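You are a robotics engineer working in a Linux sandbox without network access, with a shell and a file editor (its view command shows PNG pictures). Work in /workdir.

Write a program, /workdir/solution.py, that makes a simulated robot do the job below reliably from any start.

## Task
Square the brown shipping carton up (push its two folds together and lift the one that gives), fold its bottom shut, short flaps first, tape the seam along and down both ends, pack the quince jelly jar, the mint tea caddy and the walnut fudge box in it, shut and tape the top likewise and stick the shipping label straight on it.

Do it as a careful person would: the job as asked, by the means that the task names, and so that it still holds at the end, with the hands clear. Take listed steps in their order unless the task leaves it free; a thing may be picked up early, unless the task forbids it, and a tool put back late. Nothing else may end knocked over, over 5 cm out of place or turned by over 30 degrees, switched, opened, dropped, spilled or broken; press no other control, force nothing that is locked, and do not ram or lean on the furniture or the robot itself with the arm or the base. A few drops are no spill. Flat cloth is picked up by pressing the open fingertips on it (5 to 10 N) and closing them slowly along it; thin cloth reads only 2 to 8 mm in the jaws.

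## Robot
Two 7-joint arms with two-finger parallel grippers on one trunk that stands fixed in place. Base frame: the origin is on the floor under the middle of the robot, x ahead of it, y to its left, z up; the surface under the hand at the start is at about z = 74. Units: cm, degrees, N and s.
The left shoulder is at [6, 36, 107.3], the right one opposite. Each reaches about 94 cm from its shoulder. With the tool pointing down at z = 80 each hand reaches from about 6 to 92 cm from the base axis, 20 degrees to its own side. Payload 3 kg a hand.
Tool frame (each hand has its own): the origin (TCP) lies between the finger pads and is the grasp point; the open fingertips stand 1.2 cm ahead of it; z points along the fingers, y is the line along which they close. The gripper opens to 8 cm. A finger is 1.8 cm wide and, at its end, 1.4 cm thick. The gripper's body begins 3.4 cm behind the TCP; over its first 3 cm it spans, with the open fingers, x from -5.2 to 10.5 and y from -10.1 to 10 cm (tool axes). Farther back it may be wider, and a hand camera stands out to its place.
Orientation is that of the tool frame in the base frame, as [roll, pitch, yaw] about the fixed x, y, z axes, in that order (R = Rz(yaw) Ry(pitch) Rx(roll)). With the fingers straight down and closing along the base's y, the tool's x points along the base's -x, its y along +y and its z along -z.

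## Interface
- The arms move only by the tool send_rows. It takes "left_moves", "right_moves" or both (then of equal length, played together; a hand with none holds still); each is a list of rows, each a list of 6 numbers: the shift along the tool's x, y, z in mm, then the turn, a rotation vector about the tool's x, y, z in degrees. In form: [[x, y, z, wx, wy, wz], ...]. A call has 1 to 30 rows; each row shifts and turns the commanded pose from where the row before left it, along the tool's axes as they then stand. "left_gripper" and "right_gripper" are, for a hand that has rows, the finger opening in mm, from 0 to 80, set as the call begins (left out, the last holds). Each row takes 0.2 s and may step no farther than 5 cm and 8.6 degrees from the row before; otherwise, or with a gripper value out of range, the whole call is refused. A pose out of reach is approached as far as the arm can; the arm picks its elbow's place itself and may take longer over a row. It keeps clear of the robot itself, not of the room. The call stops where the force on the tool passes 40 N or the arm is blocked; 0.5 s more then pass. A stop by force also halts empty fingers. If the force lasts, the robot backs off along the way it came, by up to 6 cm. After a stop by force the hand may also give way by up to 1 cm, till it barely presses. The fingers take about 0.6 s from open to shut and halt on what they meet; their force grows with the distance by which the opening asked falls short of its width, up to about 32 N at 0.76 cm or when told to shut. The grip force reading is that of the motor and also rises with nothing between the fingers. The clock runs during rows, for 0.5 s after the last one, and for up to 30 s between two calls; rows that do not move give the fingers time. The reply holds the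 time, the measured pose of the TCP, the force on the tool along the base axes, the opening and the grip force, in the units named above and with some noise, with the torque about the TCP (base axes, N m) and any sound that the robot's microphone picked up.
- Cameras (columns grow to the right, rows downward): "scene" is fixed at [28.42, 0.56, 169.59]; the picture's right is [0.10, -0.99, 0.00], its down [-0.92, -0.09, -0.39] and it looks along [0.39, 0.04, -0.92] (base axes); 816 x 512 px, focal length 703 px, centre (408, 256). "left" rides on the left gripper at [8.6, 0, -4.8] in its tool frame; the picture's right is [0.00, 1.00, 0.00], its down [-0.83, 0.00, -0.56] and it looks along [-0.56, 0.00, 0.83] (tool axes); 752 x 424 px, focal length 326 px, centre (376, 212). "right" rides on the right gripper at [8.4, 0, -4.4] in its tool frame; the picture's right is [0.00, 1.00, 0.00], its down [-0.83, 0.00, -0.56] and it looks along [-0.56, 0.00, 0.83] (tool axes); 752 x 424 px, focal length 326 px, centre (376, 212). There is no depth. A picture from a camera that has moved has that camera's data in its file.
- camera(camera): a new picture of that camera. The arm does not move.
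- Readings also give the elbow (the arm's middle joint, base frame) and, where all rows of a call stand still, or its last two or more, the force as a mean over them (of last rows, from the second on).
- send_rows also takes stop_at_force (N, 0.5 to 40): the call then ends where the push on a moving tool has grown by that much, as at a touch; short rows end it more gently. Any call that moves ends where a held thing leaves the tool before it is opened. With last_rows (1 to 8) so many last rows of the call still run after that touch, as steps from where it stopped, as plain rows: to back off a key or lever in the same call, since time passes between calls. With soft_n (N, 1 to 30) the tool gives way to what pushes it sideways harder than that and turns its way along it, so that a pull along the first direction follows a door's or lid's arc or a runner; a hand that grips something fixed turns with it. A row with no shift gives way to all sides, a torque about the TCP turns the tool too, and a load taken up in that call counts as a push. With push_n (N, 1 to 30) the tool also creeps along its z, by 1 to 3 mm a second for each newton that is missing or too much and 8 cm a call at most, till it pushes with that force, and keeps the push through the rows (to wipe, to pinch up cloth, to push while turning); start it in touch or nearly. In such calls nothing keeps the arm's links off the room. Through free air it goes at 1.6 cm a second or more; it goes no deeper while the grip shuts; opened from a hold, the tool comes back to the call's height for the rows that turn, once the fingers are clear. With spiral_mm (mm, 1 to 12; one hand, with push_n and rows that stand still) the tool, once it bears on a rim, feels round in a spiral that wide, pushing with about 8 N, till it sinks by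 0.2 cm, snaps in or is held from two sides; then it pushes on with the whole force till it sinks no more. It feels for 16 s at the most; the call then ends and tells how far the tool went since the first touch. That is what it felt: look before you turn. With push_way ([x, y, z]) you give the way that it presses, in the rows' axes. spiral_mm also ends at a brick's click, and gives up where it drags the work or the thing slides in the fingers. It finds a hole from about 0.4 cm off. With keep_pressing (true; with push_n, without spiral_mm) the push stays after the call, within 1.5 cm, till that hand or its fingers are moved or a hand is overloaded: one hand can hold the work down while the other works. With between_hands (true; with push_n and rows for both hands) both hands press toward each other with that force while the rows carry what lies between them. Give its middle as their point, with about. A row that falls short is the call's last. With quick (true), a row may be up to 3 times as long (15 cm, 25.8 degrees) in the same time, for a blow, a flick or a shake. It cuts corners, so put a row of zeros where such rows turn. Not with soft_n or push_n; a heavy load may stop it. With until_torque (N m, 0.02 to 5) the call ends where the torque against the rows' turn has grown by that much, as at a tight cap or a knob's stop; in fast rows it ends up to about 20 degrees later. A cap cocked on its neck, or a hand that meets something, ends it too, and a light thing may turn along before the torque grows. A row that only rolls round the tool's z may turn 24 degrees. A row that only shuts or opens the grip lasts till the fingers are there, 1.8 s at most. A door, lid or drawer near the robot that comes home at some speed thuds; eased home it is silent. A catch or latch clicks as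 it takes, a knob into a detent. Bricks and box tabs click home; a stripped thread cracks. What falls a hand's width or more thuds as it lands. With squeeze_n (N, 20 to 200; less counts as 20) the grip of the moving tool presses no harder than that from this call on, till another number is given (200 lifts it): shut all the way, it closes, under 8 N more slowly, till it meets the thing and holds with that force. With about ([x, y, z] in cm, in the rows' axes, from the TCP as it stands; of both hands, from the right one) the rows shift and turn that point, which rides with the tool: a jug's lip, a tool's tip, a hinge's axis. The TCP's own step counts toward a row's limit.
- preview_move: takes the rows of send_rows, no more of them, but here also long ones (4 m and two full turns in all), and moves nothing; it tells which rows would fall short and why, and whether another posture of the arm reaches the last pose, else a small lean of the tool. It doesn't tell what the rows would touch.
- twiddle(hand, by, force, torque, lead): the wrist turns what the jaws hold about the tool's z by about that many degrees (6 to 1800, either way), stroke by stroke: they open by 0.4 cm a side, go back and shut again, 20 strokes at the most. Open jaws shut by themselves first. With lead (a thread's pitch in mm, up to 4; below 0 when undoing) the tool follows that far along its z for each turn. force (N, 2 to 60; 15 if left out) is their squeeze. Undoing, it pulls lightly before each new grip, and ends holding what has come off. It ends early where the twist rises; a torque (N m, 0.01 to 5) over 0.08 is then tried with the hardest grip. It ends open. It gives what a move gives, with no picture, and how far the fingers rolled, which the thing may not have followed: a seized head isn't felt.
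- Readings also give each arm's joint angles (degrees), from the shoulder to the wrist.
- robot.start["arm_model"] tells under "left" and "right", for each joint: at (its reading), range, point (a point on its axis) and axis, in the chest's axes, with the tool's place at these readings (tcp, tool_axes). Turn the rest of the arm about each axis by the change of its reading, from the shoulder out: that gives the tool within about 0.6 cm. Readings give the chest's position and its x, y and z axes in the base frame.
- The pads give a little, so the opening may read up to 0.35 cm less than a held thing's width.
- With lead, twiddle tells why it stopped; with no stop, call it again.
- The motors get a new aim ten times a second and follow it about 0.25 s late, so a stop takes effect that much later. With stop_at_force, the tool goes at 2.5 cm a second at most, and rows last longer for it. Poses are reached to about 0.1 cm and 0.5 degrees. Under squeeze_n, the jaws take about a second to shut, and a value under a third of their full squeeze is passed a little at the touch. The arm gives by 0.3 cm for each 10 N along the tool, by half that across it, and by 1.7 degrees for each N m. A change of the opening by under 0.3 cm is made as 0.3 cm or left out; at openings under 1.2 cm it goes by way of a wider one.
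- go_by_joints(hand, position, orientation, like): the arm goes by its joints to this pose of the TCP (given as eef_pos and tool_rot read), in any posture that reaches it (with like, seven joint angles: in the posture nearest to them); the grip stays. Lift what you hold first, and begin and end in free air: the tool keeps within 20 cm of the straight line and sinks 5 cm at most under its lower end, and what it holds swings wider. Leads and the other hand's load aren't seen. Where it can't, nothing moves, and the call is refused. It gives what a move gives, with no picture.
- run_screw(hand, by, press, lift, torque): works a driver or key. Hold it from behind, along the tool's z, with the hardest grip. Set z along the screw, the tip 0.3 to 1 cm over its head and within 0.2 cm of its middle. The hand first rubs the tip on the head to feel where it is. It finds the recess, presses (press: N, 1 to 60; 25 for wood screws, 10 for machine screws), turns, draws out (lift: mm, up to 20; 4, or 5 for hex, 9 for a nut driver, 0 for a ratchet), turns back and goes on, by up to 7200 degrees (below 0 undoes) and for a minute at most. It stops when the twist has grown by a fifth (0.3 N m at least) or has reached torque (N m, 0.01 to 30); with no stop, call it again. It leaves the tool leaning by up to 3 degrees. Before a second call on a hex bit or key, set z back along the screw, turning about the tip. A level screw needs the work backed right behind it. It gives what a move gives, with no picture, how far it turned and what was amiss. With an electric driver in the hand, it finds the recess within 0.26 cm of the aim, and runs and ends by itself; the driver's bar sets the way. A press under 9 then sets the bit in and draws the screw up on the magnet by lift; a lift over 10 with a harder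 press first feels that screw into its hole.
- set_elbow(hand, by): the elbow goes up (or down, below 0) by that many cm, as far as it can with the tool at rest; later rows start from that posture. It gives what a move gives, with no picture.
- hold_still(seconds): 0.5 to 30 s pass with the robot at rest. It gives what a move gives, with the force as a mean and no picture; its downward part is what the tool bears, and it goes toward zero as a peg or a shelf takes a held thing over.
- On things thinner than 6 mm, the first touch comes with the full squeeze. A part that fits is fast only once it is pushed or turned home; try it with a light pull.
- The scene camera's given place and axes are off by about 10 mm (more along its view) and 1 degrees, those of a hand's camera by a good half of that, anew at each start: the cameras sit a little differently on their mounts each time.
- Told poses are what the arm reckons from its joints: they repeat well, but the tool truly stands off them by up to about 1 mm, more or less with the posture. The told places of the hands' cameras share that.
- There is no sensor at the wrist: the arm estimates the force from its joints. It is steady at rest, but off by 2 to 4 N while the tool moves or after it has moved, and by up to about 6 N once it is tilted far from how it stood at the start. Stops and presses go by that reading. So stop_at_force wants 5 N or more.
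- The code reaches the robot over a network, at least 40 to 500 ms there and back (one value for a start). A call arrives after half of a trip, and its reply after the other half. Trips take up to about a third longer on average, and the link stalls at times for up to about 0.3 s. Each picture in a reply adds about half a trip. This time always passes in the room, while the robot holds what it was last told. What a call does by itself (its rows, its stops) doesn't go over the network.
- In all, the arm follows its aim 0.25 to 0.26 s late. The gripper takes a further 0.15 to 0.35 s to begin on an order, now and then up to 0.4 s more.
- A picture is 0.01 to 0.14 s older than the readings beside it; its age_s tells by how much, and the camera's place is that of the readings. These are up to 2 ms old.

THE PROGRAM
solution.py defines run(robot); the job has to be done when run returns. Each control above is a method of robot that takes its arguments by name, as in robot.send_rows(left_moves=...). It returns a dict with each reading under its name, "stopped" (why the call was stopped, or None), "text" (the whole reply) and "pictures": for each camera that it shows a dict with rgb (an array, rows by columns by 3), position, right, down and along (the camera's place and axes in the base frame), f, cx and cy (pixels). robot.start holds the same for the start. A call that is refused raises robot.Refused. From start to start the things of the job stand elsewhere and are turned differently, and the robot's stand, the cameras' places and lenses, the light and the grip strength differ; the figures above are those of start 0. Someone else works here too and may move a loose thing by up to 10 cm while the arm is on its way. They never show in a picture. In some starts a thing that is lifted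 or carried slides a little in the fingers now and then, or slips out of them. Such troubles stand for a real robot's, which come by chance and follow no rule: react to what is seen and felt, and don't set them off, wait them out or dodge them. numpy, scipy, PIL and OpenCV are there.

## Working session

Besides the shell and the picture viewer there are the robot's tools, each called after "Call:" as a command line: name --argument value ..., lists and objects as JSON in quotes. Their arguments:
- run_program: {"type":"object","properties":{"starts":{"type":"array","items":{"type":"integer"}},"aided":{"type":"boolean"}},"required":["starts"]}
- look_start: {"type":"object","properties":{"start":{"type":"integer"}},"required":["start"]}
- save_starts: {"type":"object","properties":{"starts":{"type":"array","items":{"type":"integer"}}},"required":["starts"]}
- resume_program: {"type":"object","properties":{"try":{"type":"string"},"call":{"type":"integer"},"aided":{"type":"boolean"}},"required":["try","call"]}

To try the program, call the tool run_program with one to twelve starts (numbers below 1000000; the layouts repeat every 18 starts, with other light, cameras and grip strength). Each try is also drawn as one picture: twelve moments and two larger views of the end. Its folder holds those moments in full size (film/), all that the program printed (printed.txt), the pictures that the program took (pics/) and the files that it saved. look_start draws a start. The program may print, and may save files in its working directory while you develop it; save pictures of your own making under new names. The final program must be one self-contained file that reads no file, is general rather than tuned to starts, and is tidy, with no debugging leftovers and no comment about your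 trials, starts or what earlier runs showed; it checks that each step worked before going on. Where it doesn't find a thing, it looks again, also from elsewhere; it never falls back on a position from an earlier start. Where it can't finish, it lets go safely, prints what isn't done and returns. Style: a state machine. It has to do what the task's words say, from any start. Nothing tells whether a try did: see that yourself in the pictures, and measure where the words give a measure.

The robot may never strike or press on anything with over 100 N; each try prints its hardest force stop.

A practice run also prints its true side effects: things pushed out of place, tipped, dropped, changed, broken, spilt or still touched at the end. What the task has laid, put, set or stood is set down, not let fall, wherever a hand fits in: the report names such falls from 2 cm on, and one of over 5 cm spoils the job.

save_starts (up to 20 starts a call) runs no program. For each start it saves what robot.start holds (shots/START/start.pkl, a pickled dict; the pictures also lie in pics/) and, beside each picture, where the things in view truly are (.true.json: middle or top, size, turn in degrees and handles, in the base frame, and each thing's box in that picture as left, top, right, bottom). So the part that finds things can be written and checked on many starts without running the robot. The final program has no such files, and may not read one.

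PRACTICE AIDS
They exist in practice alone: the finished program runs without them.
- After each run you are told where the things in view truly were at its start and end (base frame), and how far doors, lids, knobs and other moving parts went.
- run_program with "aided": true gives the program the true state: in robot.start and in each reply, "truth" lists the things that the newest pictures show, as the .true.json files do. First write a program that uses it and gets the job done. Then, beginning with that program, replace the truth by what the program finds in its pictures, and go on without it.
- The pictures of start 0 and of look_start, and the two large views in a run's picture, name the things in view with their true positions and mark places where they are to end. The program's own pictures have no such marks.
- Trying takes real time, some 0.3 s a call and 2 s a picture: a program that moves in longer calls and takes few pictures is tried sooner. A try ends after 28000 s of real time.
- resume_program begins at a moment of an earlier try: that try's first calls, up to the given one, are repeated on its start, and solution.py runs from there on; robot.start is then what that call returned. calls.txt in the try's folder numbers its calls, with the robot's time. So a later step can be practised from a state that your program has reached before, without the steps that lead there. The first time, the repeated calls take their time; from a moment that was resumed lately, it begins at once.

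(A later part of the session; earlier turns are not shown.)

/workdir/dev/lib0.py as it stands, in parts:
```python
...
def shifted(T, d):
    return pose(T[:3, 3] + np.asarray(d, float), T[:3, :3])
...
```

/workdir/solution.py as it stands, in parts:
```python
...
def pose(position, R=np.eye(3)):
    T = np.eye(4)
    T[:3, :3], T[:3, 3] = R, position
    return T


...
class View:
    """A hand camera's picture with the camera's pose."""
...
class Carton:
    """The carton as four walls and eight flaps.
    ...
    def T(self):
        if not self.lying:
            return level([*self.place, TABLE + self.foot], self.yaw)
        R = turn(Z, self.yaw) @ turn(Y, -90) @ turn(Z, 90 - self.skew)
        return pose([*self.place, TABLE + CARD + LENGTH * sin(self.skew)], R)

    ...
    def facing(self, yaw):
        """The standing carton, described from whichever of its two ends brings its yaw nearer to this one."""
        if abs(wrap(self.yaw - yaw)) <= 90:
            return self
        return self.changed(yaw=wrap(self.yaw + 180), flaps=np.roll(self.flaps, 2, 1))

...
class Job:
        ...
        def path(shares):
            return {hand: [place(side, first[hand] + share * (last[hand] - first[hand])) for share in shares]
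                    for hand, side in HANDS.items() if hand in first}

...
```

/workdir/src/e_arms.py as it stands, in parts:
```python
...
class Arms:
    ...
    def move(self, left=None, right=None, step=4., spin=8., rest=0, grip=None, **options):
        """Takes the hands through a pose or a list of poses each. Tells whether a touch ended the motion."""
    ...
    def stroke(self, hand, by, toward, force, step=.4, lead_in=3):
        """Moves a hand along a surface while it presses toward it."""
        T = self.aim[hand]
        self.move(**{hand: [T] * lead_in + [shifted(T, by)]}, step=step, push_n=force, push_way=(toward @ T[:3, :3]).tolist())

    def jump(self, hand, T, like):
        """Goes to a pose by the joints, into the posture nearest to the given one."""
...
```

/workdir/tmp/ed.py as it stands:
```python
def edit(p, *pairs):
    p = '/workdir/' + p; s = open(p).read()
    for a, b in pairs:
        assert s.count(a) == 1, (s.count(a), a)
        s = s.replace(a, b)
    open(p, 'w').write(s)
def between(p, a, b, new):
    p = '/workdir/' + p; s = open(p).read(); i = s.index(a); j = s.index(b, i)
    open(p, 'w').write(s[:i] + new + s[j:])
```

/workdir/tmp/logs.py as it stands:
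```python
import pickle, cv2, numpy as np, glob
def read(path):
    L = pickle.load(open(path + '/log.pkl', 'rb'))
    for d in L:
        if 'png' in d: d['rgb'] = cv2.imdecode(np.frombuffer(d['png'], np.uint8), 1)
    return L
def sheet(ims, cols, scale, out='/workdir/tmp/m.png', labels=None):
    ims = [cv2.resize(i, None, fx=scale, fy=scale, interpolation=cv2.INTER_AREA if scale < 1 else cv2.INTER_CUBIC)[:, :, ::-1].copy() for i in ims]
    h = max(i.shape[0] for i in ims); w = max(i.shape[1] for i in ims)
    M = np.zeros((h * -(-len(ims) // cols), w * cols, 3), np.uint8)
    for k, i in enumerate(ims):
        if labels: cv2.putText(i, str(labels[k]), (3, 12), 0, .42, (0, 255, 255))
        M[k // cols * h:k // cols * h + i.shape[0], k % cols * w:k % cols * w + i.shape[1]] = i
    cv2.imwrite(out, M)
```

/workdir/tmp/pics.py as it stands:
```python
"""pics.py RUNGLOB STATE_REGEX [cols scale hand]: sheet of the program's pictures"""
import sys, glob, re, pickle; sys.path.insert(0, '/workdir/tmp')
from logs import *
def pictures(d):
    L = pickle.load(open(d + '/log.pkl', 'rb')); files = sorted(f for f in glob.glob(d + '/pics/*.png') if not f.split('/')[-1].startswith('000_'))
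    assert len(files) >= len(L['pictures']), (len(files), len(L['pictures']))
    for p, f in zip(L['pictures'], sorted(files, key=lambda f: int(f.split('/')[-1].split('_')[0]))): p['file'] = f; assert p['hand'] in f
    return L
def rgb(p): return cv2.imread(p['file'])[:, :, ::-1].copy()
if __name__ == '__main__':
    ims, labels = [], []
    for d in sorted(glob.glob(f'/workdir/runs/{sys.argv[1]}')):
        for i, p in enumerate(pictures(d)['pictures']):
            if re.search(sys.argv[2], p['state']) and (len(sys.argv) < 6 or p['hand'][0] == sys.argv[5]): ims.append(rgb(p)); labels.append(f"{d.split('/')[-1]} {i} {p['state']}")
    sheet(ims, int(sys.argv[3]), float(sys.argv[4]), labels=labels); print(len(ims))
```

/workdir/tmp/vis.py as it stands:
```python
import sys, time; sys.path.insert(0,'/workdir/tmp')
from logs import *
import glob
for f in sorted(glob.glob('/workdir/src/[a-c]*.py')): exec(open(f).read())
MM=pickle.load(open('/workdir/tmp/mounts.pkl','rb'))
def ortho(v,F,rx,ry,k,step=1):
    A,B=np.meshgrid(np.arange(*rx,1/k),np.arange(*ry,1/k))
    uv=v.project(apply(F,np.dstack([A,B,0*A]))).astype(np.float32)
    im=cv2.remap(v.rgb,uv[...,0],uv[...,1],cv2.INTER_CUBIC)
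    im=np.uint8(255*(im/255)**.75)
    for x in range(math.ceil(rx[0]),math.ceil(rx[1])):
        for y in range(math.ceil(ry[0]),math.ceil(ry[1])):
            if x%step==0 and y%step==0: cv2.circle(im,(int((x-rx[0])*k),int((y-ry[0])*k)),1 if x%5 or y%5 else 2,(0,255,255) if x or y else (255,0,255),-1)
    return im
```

```bash
cd /workdir && sed -n 860,884p solution.py | cut -c1-130 | cat -n | sed 's/^ *\([0-9]*\)/\1+859/' | tail -16; for k in 19 28 21; do grep -E 'tape:8(7[0-9]|8[0-9])|return_gun:88[89]' runs/069_start$k/trace.txt | grep ' R ' | sed 's/ q[^ ]* e[-0-9]*//g' | cut -c1-100 | tail -9; grep -A3 '^== tape' runs/069_start$k/trace.txt | grep roller | tail -1;  grep -A6 '^== tape' runs/069_start$k/trace.txt | grep carton | tail -1 | cut -c1-60; done
python3 - <<'E'
import sys; sys.path.insert(0,'/workdir/tmp')
from vis import *
from pics import pictures, rgb
exec(open('/workdir/dev/truth.py').read())
ims=[];labels=[]
for d in sorted(glob.glob('/workdir/runs/069*')):
    L=pictures(d)
    for f in L['finds']:
        if f['kind']=='carton' and f['state']=='check_tape':
            c=Carton([0,0],0,False); vars(c).update(f['out']); c=c.facing(0)
            p=L['pictures'][f['views'][1]]; v=View(p['hand'],dict(p,rgb=rgb(p)),L['mounts'][p['hand']])
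            F=c.T@pose([-11.35,0,0],np.column_stack([-Y,-Z,X]))
            ims.append(ortho(v,F,(-8,8),(-7,6),18,step=1)); labels.append(d[-2:])
sheet(ims,5,1,labels=labels)
E
```

```text
10+859	        arms.park('left')
11+859	        arms.stroke('right', -10.7 * ahead, -Z, 9)
12+859	        arms.nudge('right', 1.2 * Z, step=.4)
13+859	        arms.move(right=gun(-12, 7.5, 45), step=.6, spin=4)
14+859	        arms.move(left=seam_hold_pose(C, 4.7, 13, 6), grip=60)
15+859	        arms.move(left=seam_hold_pose(C, 4.7, 6, 6), step=1)
16+859	        arms.move(left=seam_hold_pose(C, 4.7, 4.6, 6), step=.3)
17+859	        arms.move(right=[gun(-14, 6, 65), gun(-13.6, 4.4, 75)], step=.6, spin=4)
18+859	        arms.stroke('right', 0 * Z, ahead, 7, lead_in=9)
19+859	        arms.stroke('right', -2.9 * Z, ahead, 7, step=.25, lead_in=0)
20+859	        arms.nudge('right', -2 * ahead, step=.6)
21+859	        arms.nudge('left', 9 * Z, step=2)
22+859	        arms.park('left')
23+859	        arms.move(right=[gun(-15, 8, 60), gun(-12, 14, 20)], spin=5)
24+859	        self.carton.flaps[0], self.carton.taped[0] = 90, True
25+859	        return 'return_gun'
 #322 825s tape:871  R 58.4,-5.0,103.4 F-6,6,-6 w2.21 
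 #323 831s tape:872  R 42.3,-3.3,100.8 F-7,6,-5 w2.21 
 #327 843s tape:876  R 34.9,-2.5,90.7 F-5,5,-6 w2.21 
 #328 846s tape:877  R 35.0,-2.6,90.7 F-7,4,-5 w2.21 
 #329 849s tape:878  R 34.9,-2.6,87.9 F-6,5,-6 w2.21 
 #330 850s tape:879  R 32.9,-2.4,87.9 F-4,6,-6 w2.21 
 #333 858s tape:882  R 49.3,-4.0,110.6 F-8,5,-6 w2.21 
 #334 860s return_gun:888  R 62.1,-19.8,113.0 F-7,5,-4 w2.21 snap 
 #335 864s return_gun:889  R 65.0,-46.4,92.3 F-3,3,-5 w2.21 
   > roller -17.1,-3.3,0.1
   > carton ST 64.0,-5.6 y-5.9 s91 91,40,87,41/90,90,90,90  
 #336 851s tape:871  R 53.9,-0.8,103.5 F0,2,-5 w2.20 
 #337 857s tape:872  R 37.9,-0.8,101.0 F1,1,-3 w2.20 
 #341 869s tape:876  R 30.6,-0.8,90.8 F0,1,-4 w2.20 
 #342 872s tape:877  R 32.3,-0.7,90.9 F-6,2,-3 w2.20 rip 
 #343 875s tape:878  R 32.2,-0.6,88.0 F-6,2,-2 w2.20 rip rip 
 #344 877s tape:879  R 30.6,-0.7,88.0 F0,1,-4 w2.20 
 #347 885s tape:882  R 44.9,-0.8,110.8 F1,1,-5 w2.20 snap 
 #348 887s return_gun:888  R 61.9,-20.2,113.5 F0,1,-4 w2.20 
 #349 890s return_gun:889  R 57.3,-42.3,92.6 F1,1,-4 w2.20 
   > roller -17.2,-3.3,0.1
   > carton ST 59.6,-0.6 y0.0 s92 90,40,88,42/90,90,90,90   
 #340 860s tape:871  R 54.0,-0.7,103.3 F4,-0,-6 w2.20 
 #341 866s tape:872  R 38.1,-1.0,100.7 F4,-1,-4 w2.21 
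 #345 878s tape:876  R 30.7,-1.0,90.7 F4,-1,-4 w2.25 
 #346 881s tape:877  R 32.8,-1.0,90.7 F-5,-0,-6 w2.27 rip 
 #347 884s tape:878  R 33.1,-1.0,87.9 F-5,-1,-3 w2.31 rip snap rip 
 #348 885s tape:879  R 31.6,-1.1,87.9 F5,-1,-5 w2.31 
 #351 893s tape:882  R 44.8,-1.1,110.8 F4,-0,-5 w2.21 snap 
 #352 896s return_gun:888  R 61.6,-20.4,113.8 F4,-1,-6 w2.21 
 #353 899s return_gun:889  R 58.2,-41.7,92.9 F2,-0,-3 w2.20 
   > roller -17.0,-3.3,0.2
   > carton ST 59.7,-0.6 y0.1 s91 90,40,87,41/90,90,90,90   
```

View /workdir/tmp/m.png

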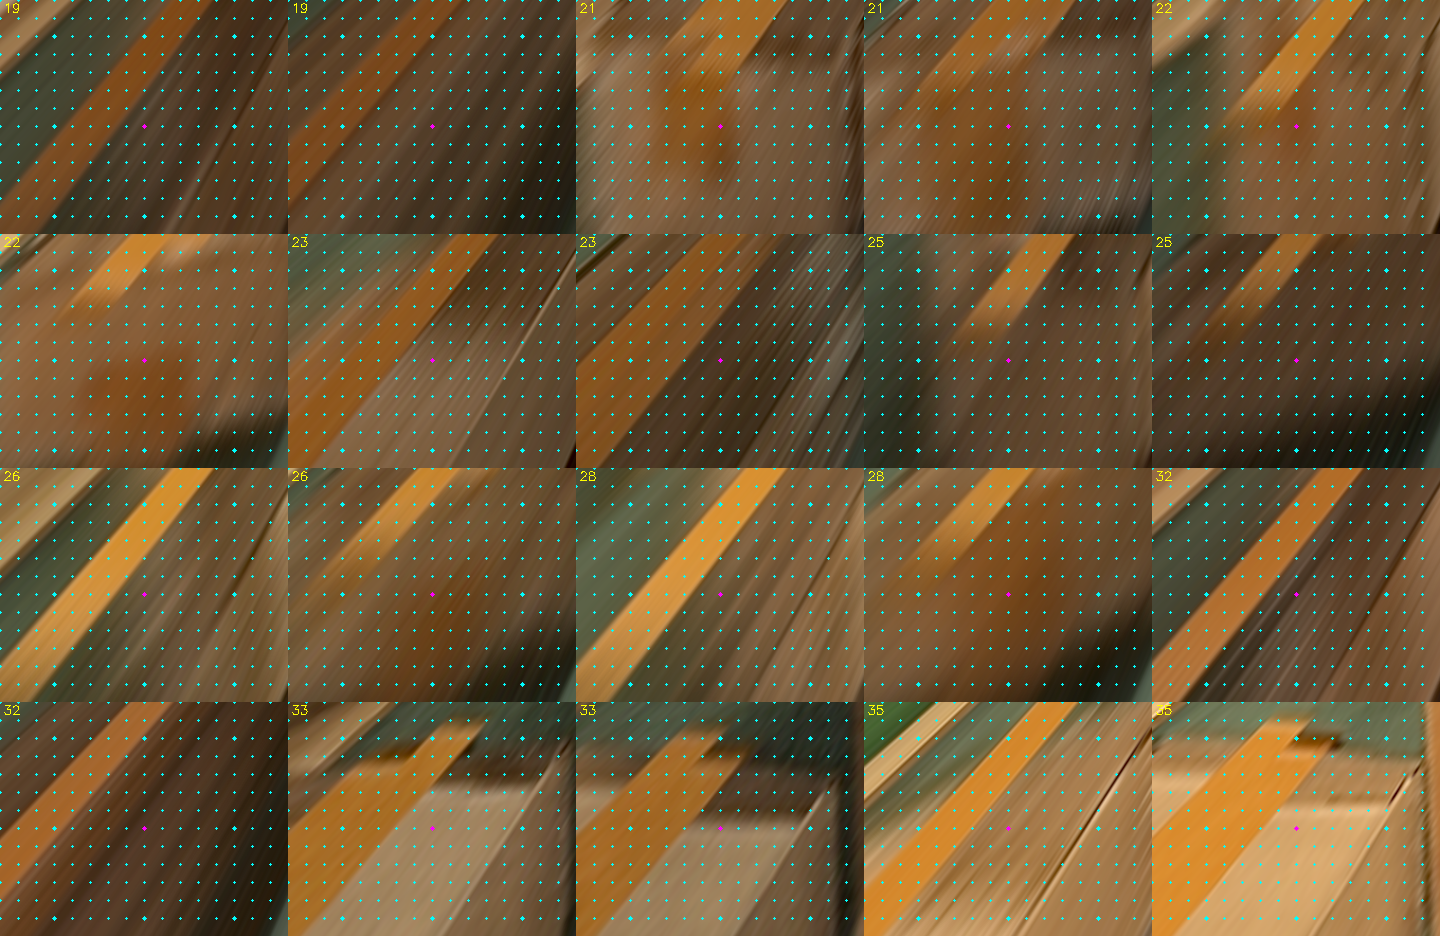

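```bash
cd /workdir && cat > tmp/legs.py <<'E'
import sys; sys.path.insert(0,'/workdir/tmp')
from vis import *
from pics import pictures, rgb
exec(open('/workdir/dev/truth.py').read())
ims=[];labels=[]
for d in sorted(glob.glob(f'/workdir/runs/{sys.argv[1]}*')):
    L=pictures(d)
    f=[f for f in L['finds'] if f['kind']=='carton' and f['state']=='spread_flaps']
    if not f: continue
    f=f[0]; c=Carton([0,0],0,False); vars(c).update(f['out']); c=c.facing(90)
    for k,s in ((0,1),(1,-1)):
        p=L['pictures'][f['views'][k]]; v=View(p['hand'],dict(p,rgb=rgb(p)),L['mounts'][p['hand']])
        F=c.T@pose([11.35*s,0,0],np.column_stack([s*Y,-Z,-s*X]))
        ims.append(ortho(v,F,(-8,8),(-5,6.5),16,step=1)); labels.append(d[-2:]+p['hand'])
sheet(ims,6,1,labels=labels)
E
python3 tmp/legs.py 069
```

```text
(no output)
```

View /workdir/tmp/m.png

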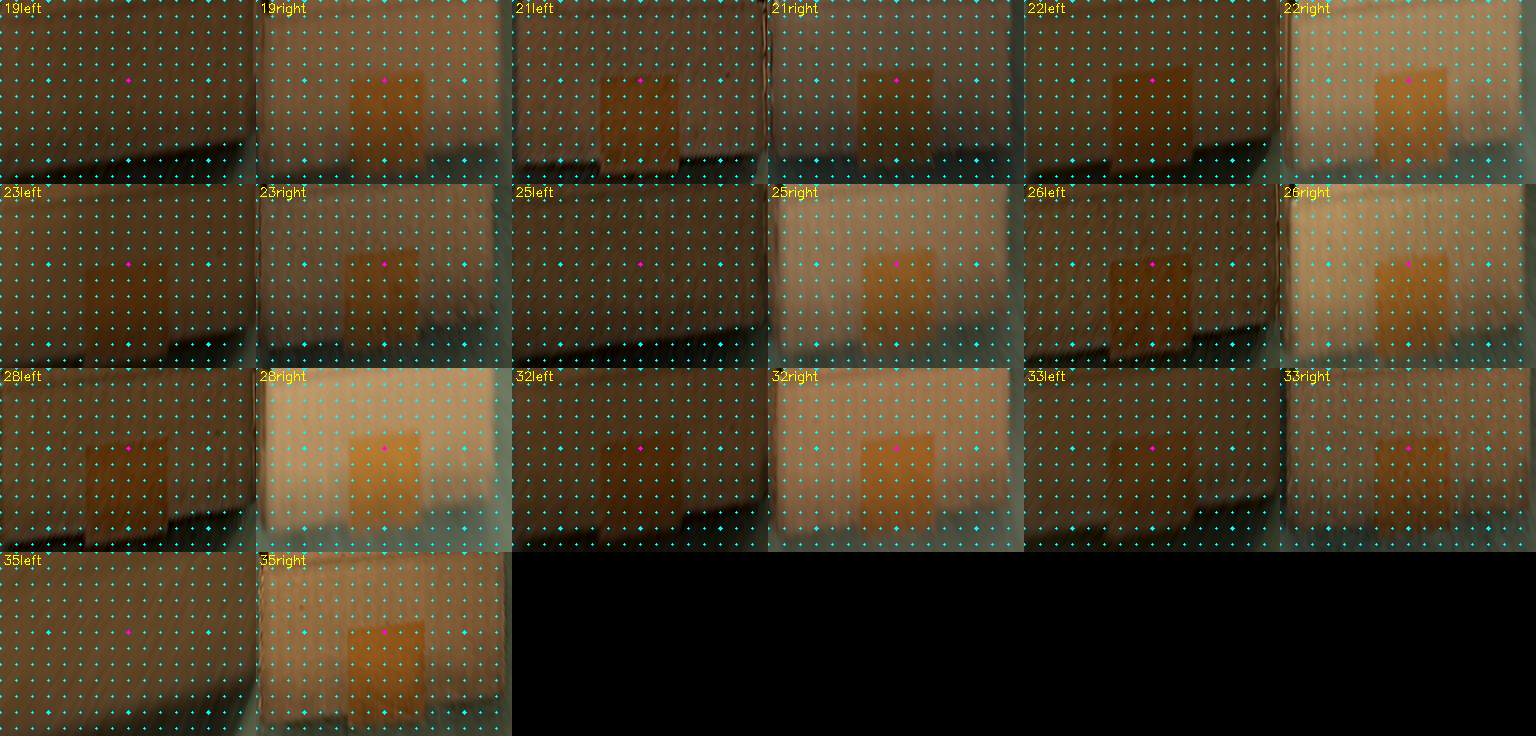

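```bash
cd /workdir && for k in 19 21 35; do grep -E 'tape:8(6[2-7]|70)' runs/069_start$k/trace.txt | sed 's/ q[^ ]* e[-0-9]*//g' | cut -c1-80 | head -6; done; python3 - <<'E'
exec(open('/workdir/tmp/ed.py').read())
between('src/e_arms.py', "    def stroke(", "    def jump(", '''    def stroke(self, hand, by, toward, force, idle, step=.4, lead_in=3):
        """Moves a hand along a surface while it presses toward it. idle is its force reading out of touch."""
        T, push = self.aim[hand], float(np.clip(force - idle @ toward, 1, 30))
        self.move(**{hand: [T] * lead_in + [shifted(T, by)]}, step=step, push_n=push, push_way=(toward @ T[:3, :3]).tolist())

    def heard(self, sound):
        """Whether this sound came up since the last time of asking."""
        sounds, self.sounds = self.sounds, []
        return sound in sounds

''')
E
grep -n "heard" -r runs/066_start0/printed.txt dev/lib0.py | head -3
```

```text
 #109 268s tape:862  R 84.2,-7.8,103.7 F-4,5,-4 w2.21 
 #110 271s tape:863  R 81.5,-7.6,103.8 F1,6,-5 w2.24 rip 
 #111 278s tape:864  R 79.9,-7.4,110.9 F-4,6,-8 w2.21 rip rip 
 #112 279s tape:864  R 78.9,-7.2,111.0 F-4,7,-6 w2.21 
 #113 281s tape:865  R 78.9,-7.2,110.0 F-5,4,-2 w2.21 rip STOP stopped in row 8 
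 #114 282s tape:866  L 55.7,-5.2,93.4 F-4,3,12 w3.98 
 #112 277s tape:862  R 80.2,-1.0,103.5 F4,-1,-6 w2.20 
 #113 280s tape:863  R 77.6,-1.1,103.6 F10,-0,-5 w2.23 rip 
 #114 286s tape:864  R 75.9,-1.1,110.7 F5,-1,-5 w2.20 rip rip 
 #115 288s tape:864  R 74.8,-1.0,110.8 F5,-0,-5 w2.20 
 #116 290s tape:865  R 74.9,-1.1,109.8 F4,-1,-3 w2.20 rip STOP stopped in row 7 
 #117 291s tape:866  L 51.7,-1.1,93.3 F-1,-3,10 w3.98 
 #108 263s tape:862  R 88.3,2.0,103.5 F-0,-2,-2 w2.19 
 #109 266s tape:863  R 85.8,2.8,103.4 F5,-2,-2 w2.23 rip 
 #110 273s tape:864  R 84.2,3.6,110.6 F-0,-2,-4 w2.19 rip rip 
 #111 274s tape:864  R 83.2,3.9,110.6 F-0,-0,-4 w2.19 
 #112 276s tape:865  R 83.2,3.9,109.8 F0,-1,0 w2.19 rip STOP stopped in row 7 (r
 #113 277s tape:866  L 61.4,11.7,93.4 F0,-0,9 w3.98 
dev/lib0.py:37:def heard():
dev/lib0.py:38:    s = ' '.join(HEARD).replace('heard:', ''); del HEARD[:]; return s
dev/lib0.py:45:        s.last = rep; HEARD.extend(l for l in rep.get('text', '').split(chr(10)) if 'heard' in l)
```

```bash
cd /workdir && python3 - <<'E'
import sys; sys.path.insert(0,'/workdir/tmp')
from pics import *
ims=[];labels=[]
for d,sts in (('069_start19',[('check_square',0,0),('fold_short_flaps',0,1),('fold_short_flaps',1,0)]),('069_start33',[('fold_long_flaps',1,1),('stand_up',0,0),('check_gift',2,1)])):
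    L=pictures('runs/'+d)
    for st,i,k in sts:
        f=[f for f in L['finds'] if f['kind']=='carton' and f['state']==st][i]
        ims.append(rgb(L['pictures'][f['views'][k]])); labels.append(st)
sheet(ims,2,1,labels=labels)
E
```

```text
(no output)
```

View /workdir/tmp/m.png

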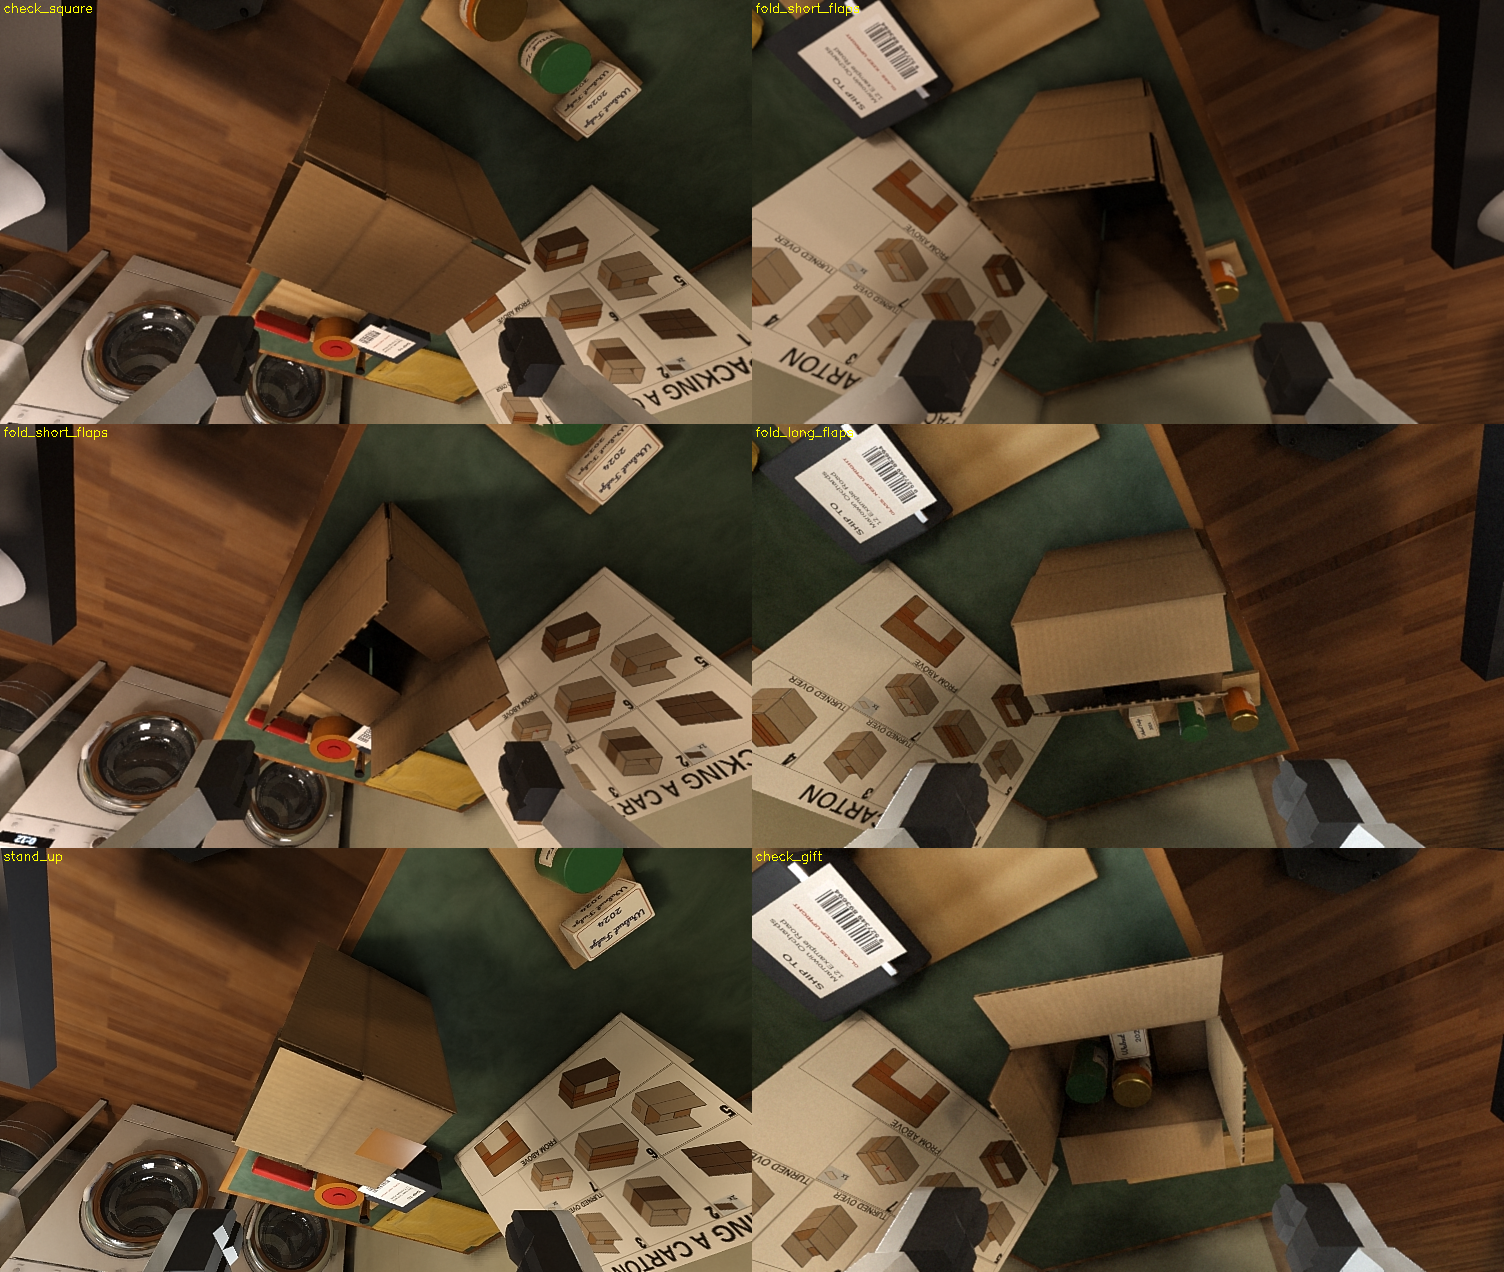

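```bash
cd /workdir && wc -l src/* dev/* && cat src/a_geometry.py src/b_views.py src/c_models.py
```

```text
   102 src/a_geometry.py
    64 src/b_views.py
    86 src/c_models.py
   125 src/e_arms.py
   136 src/f_poses.py
   548 src/g_job.py
    22 dev/aided.py
    13 dev/c1.py
    19 dev/c2.py
    15 dev/c3.py
    33 dev/d1.py
    19 dev/e1.py
    27 dev/e2.py
    26 dev/e3.py
    11 dev/e4.py
    20 dev/e5.py
    14 dev/e6.py
    19 dev/e7.py
    20 dev/e8.py
    22 dev/f1.py
    18 dev/f2.py
    13 dev/f3.py
    11 dev/f4.py
    29 dev/f5.py
    21 dev/f6.py
    10 dev/f7.py
    13 dev/f8.py
    17 dev/g1.py
    19 dev/g2.py
    13 dev/h1.py
    11 dev/h2.py
    21 dev/h3.py
    20 dev/h4.py
    20 dev/h5.py
     6 dev/h6.py
    50 dev/kin.py
    16 dev/l1.py
    25 dev/l2.py
   154 dev/lib0.py
   161 dev/lib1.py
    76 dev/lib2.py
    15 dev/p1.py
    45 dev/q1.py
    36 dev/q2.py
    35 dev/q3.py
    16 dev/q4.py
     9 dev/q5.py
    16 dev/q6.py
     4 dev/q7.py
    26 dev/s1.py
    24 dev/s2.py
    10 dev/s3.py
     8 dev/s4.py
    16 dev/t1.py
    13 dev/t2.py
    14 dev/t3.py
    11 dev/t4.py
    24 dev/t5.py
    18 dev/t6.py
    23 dev/t7.py
    41 dev/tools.py
    54 dev/trace.py
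    54 dev/truth.py
    15 dev/x1.py
  2592 total
"""Squares, shuts, tapes, packs and labels a shipping carton with two arms. Units: cm, degrees, N."""
import collections
import contextlib
import copy
import itertools
import math
import re

import cv2
import numpy as np
from scipy.optimize import least_squares
from scipy.spatial.transform import Rotation

# ---------------------------------------------------------------- geometry

X, Y, Z = np.eye(3)
TABLE = 74.0
HANDS = {'left': 1, 'right': -1}


def unit(v):
    v = np.asarray(v, float)
    return v / np.linalg.norm(v)


def sin(degrees):
    return math.sin(math.radians(degrees))


def cos(degrees):
    return math.cos(math.radians(degrees))


def wrap(angle, period=360):
    return (angle + period / 2) % period - period / 2


def turn(axis, degrees):
    x, y, z = axis
    K = np.array([[0, -z, y], [z, 0, -x], [-y, x, 0]])
    return np.eye(3) + sin(degrees) * K + (1 - cos(degrees)) * K @ K


def axes(z, x):
    """Rotation with the given z axis and its x axis as near as can be to x."""
    z = unit(z)
    x = unit(np.asarray(x, float) - z * np.dot(x, z))
    return np.column_stack([x, np.cross(z, x), z])


def pose(position, R=np.eye(3)):
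    T = np.eye(4)
    T[:3, :3], T[:3, 3] = R, position
    return T


def level(position, yaw):
    return pose(position, turn(Z, yaw))


def yaw_of(T):
    return math.degrees(math.atan2(T[1, 0], T[0, 0]))


def apply(T, points):
    return np.asarray(points, float) @ T[:3, :3].T + T[:3, 3]


def local(T, points):
    return (np.asarray(points, float) - T[:3, 3]) @ T[:3, :3]


def shifted(T, by):
    return pose(T[:3, 3] + np.asarray(by, float), T[:3, :3])


def lifted(T, height):
    return pose([T[0, 3], T[1, 3], height], T[:3, :3])


def placed(R, tool_point, place):
    """Pose with rotation R that puts a point of the tool at a place."""
    return pose(np.asarray(place, float) - R @ np.asarray(tool_point, float), R)


def blend(A, B, share):
    spin = Rotation.from_matrix(A[:3, :3].T @ B[:3, :3]).as_rotvec()
    return pose(A[:3, 3] + share * (B[:3, 3] - A[:3, 3]), A[:3, :3] @ Rotation.from_rotvec(share * spin).as_matrix())


def apart(A, B):
    """Distance and angle between two poses."""
    angle = Rotation.from_matrix(A[:3, :3].T @ B[:3, :3]).magnitude()
    return float(np.linalg.norm(A[:3, 3] - B[:3, 3])), math.degrees(angle)


def both(make):
    """What make gives for each side (1 is left), by hand."""
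    return {hand: make(side) for hand, side in HANDS.items()}


DOWN = axes(-Z, -X)


# ---------------------------------------------------------------- pictures

class View:
    """A hand camera's picture with the camera's pose."""

    def __init__(self, hand, picture, mount=np.eye(4)):
        self.hand, self.rgb = hand, np.ascontiguousarray(picture['rgb'])
        self.f, self.centre = picture['f'], np.array([picture['cx'], picture['cy']], float) - .5
        self.told = pose(picture['position'], axes(picture['along'], picture['right']))
        self.T = self.told @ mount
        self.size = np.array(self.rgb.shape[1::-1])

    def project(self, points):
        p = local(self.T, points)
        return self.centre + self.f * p[..., :2] / np.maximum(p[..., 2:], 1e-3)

    def rays(self, pixels):
        p = (np.asarray(pixels, float) - self.centre) / self.f
        return np.concatenate([p, np.ones_like(p[..., :1])], -1)

    def on_plane(self, pixels, height):
        d = self.rays(pixels) @ self.T[:3, :3].T
        return self.T[:3, 3] + d * (height - self.T[2, 3]) / np.minimum(d[..., 2:], -1e-3)

    def free(self, pixels, margin=3):
        """Which pixels lie inside the picture and clear of the camera's own open fingers."""
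        u, v = np.moveaxis(self.rays(pixels)[..., :2], -1, 0)
        inside = ((pixels >= margin) & (pixels <= self.size - 1 - margin)).all(-1)
        return inside & ~((v > .2) & (abs(u) > .3) & (abs(u) < .62 + 1.3 * (v - .2)))


def calibrate(views):
    """Corrections to the told mounts of the hand cameras, from features matched between overlapping views."""
    sift, matcher, found = cv2.SIFT_create(2500, contrastThreshold=.012), cv2.BFMatcher(), []
    for view in views:
        grey = cv2.cvtColor(view.rgb, cv2.COLOR_RGB2GRAY)
        keys, marks = sift.detectAndCompute(np.uint8(255 * np.sqrt(grey / 255)), None)
        pixels = np.array([k.pt for k in keys]) - .25
        keep = view.free(pixels) & (np.array([k.size for k in keys]) < 12)
        found.append((view.rays(pixels[keep]), np.sqrt(marks[keep] / marks[keep].sum(1, keepdims=True))))
    pairs = []
    for i, j in itertools.combinations(range(len(views)), 2):
        good = [a for a, b in matcher.knnMatch(found[i][1], found[j][1], k=2) if a.distance < .8 * b.distance]
        pairs.append((views[i], views[j], found[i][0][[m.queryIdx for m in good]], found[j][0][[m.trainIdx for m in good]]))

    def mounts(p):
        return {hand: pose(q[:3], Rotation.from_rotvec(q[3:], degrees=True).as_matrix()) for hand, q in zip(HANDS, p.reshape(2, 6))}

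    def misses(p):
        M, out = mounts(p), []
        for a, b, ra, rb in pairs:
            T = np.linalg.inv(a.told @ M[a.hand]) @ b.told @ M[b.hand]
            E = np.cross(T[:3, 3], T[:3, :3].T).T
            la, lb = rb @ E.T, ra @ E
            out.append(a.f * (ra * la).sum(1) / np.sqrt((la[:, :2] ** 2 + lb[:, :2] ** 2).sum(1) + 1e-12))
        return np.concatenate(out)

    p = np.zeros(12)
    for scale, gate in ((3, 14), (1, 6), (.4, 2)):
        use = abs(misses(p)) < gate
        p = least_squares(lambda q: np.r_[misses(q)[use], q * .6], p, loss='cauchy', f_scale=scale).x
    return mounts(p), int((abs(misses(p)) < .8).sum())


# ---------------------------------------------------------------- the things of the job

LENGTH, WIDTH, CARD, FLAP = 11., 7.5, .35, 7.6   # half inner length, half inner width, thickness, flap depth
SHORT_HINGE, LONG_HINGE, LID = 4.7, 5.1, 5.3     # heights over the middle of the walls
BOARD = 1.2
GIFTS = {'jar': 7.1, 'caddy': 7.5, 'fudge': 4.}  # heights, in the order of packing
LABEL = np.array([5.7, 3.8, 8.7])                # half length, half width, height on the feeder

# Room that each thing takes up, as ranges of x, y and z in its own frame, whose origin is on the table.
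BULK = {
    'mailing board': [((-16.5, 16.5), (-13.75, 13.75), (-2, BOARD))],
    'gift board': [((-14.5, 14.5), (-5, 5), (-2, BOARD))],
    'label': [((-3.3, 8.5), (-6, 6), (0, 8.7)), ((-5.7, 0), (-3.8, 3.8), (8, 8.8))],
    'gun': [((-15.3, 0), (-2.7, -.7), (0, 5.6)), ((-1.7, 9.3), (-2, 4), (0, 7)), ((1, 6.6), (-4.6, 6.5), (0, 7)),
            ((9, 15.4), (-6.3, 0), (0, 7))],
    'jar': [((-2.7, 2.7), (-2.7, 2.7), (0, 8.3))],
    'caddy': [((-2.6, 2.6), (-2.6, 2.6), (0, 8.7))],
    'fudge': [((-2.3, 2.3), (-3.75, 3.75), (0, 5.2))],
}


def lattice(*ranges):
    """Points about a centimetre apart that fill a box."""
    return np.array(list(itertools.product(*(np.linspace(a, b, 2 + int((b - a) / 1.3)) for a, b in ranges))))


def hand_points(opening):
    fingers = [lattice((-.9, .9), sorted(side * np.array([opening / 2, opening / 2 + thick])), height)
               for side in (1, -1) for thick, height in ((1.4, (0, 1.2)), (2.6, (-3.4, -1)))]
    return np.vstack(fingers + [lattice((-2.1, 2.9), (-10.1, 10.1), (-6, -3.4)), lattice((-5.2, -2.1), (-3, 3), (-7, -5.5)),
                                lattice((2.9, 10.9), (-2.6, 2.6), (-6, -4.6))])


def clearance(points, things):
    """Least distance from the points to any of the things; below zero inside one."""
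    least = math.inf
    for name, T in things.items():
        p = local(T, points)
        for box in np.array(BULK[name]):
            out = abs(p - box.mean(1)) - np.diff(box)[:, 0] / 2
            least = min(least, (np.linalg.norm(np.maximum(out, 0), axis=1) + np.minimum(out.max(1), 0)).min())
    return least


class Carton:
    """The carton as four walls and eight flaps.

    In its frame, x runs along the seam and z toward the end that is being worked on. That end is up when the
    carton stands and faces the robot when it lies on a short wall. Flaps are listed for that end and then the
    other, each as +x, +y, -x, -y, in degrees folded inward. skew is the angle between the walls.
    """

    def __init__(self, place, yaw, lying, skew=90.):
        self.place, self.yaw, self.lying, self.skew = np.array(place[:2], float), yaw, lying, skew
        self.flaps = np.zeros((2, 4))
        self.taped = [False, False]

    @property
    def foot(self):
        return LID if self.taped[1] else LONG_HINGE + FLAP

    @property
    def T(self):
        if not self.lying:
            return level([*self.place, TABLE + self.foot], self.yaw)
        R = turn(Z, self.yaw) @ turn(Y, -90) @ turn(Z, 90 - self.skew)
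        return pose([*self.place, TABLE + CARD + LENGTH * sin(self.skew)], R)

    def changed(self, **changes):
        other = copy.deepcopy(self)
        vars(other).update(changes)
        return other

    def facing(self, yaw):
        """The standing carton, described from whichever of its two ends brings its yaw nearer to this one."""
        if abs(wrap(self.yaw - yaw)) <= 90:
            return self
        return self.changed(yaw=wrap(self.yaw + 180), flaps=np.roll(self.flaps, 2, 1))

    def grounded(self, T, gap=0):
        """Pose T of the carton, moved up or down to leave this gap to the table."""
        ends = [LID if taped else LONG_HINGE + FLAP for taped in self.taped]
        corners = list(itertools.product((-LENGTH - CARD, LENGTH + CARD), (-WIDTH - CARD, WIDTH + CARD), (ends[0], -ends[1])))
        return shifted(T, Z * (TABLE + gap - apply(T, corners)[:, 2].min()))
```

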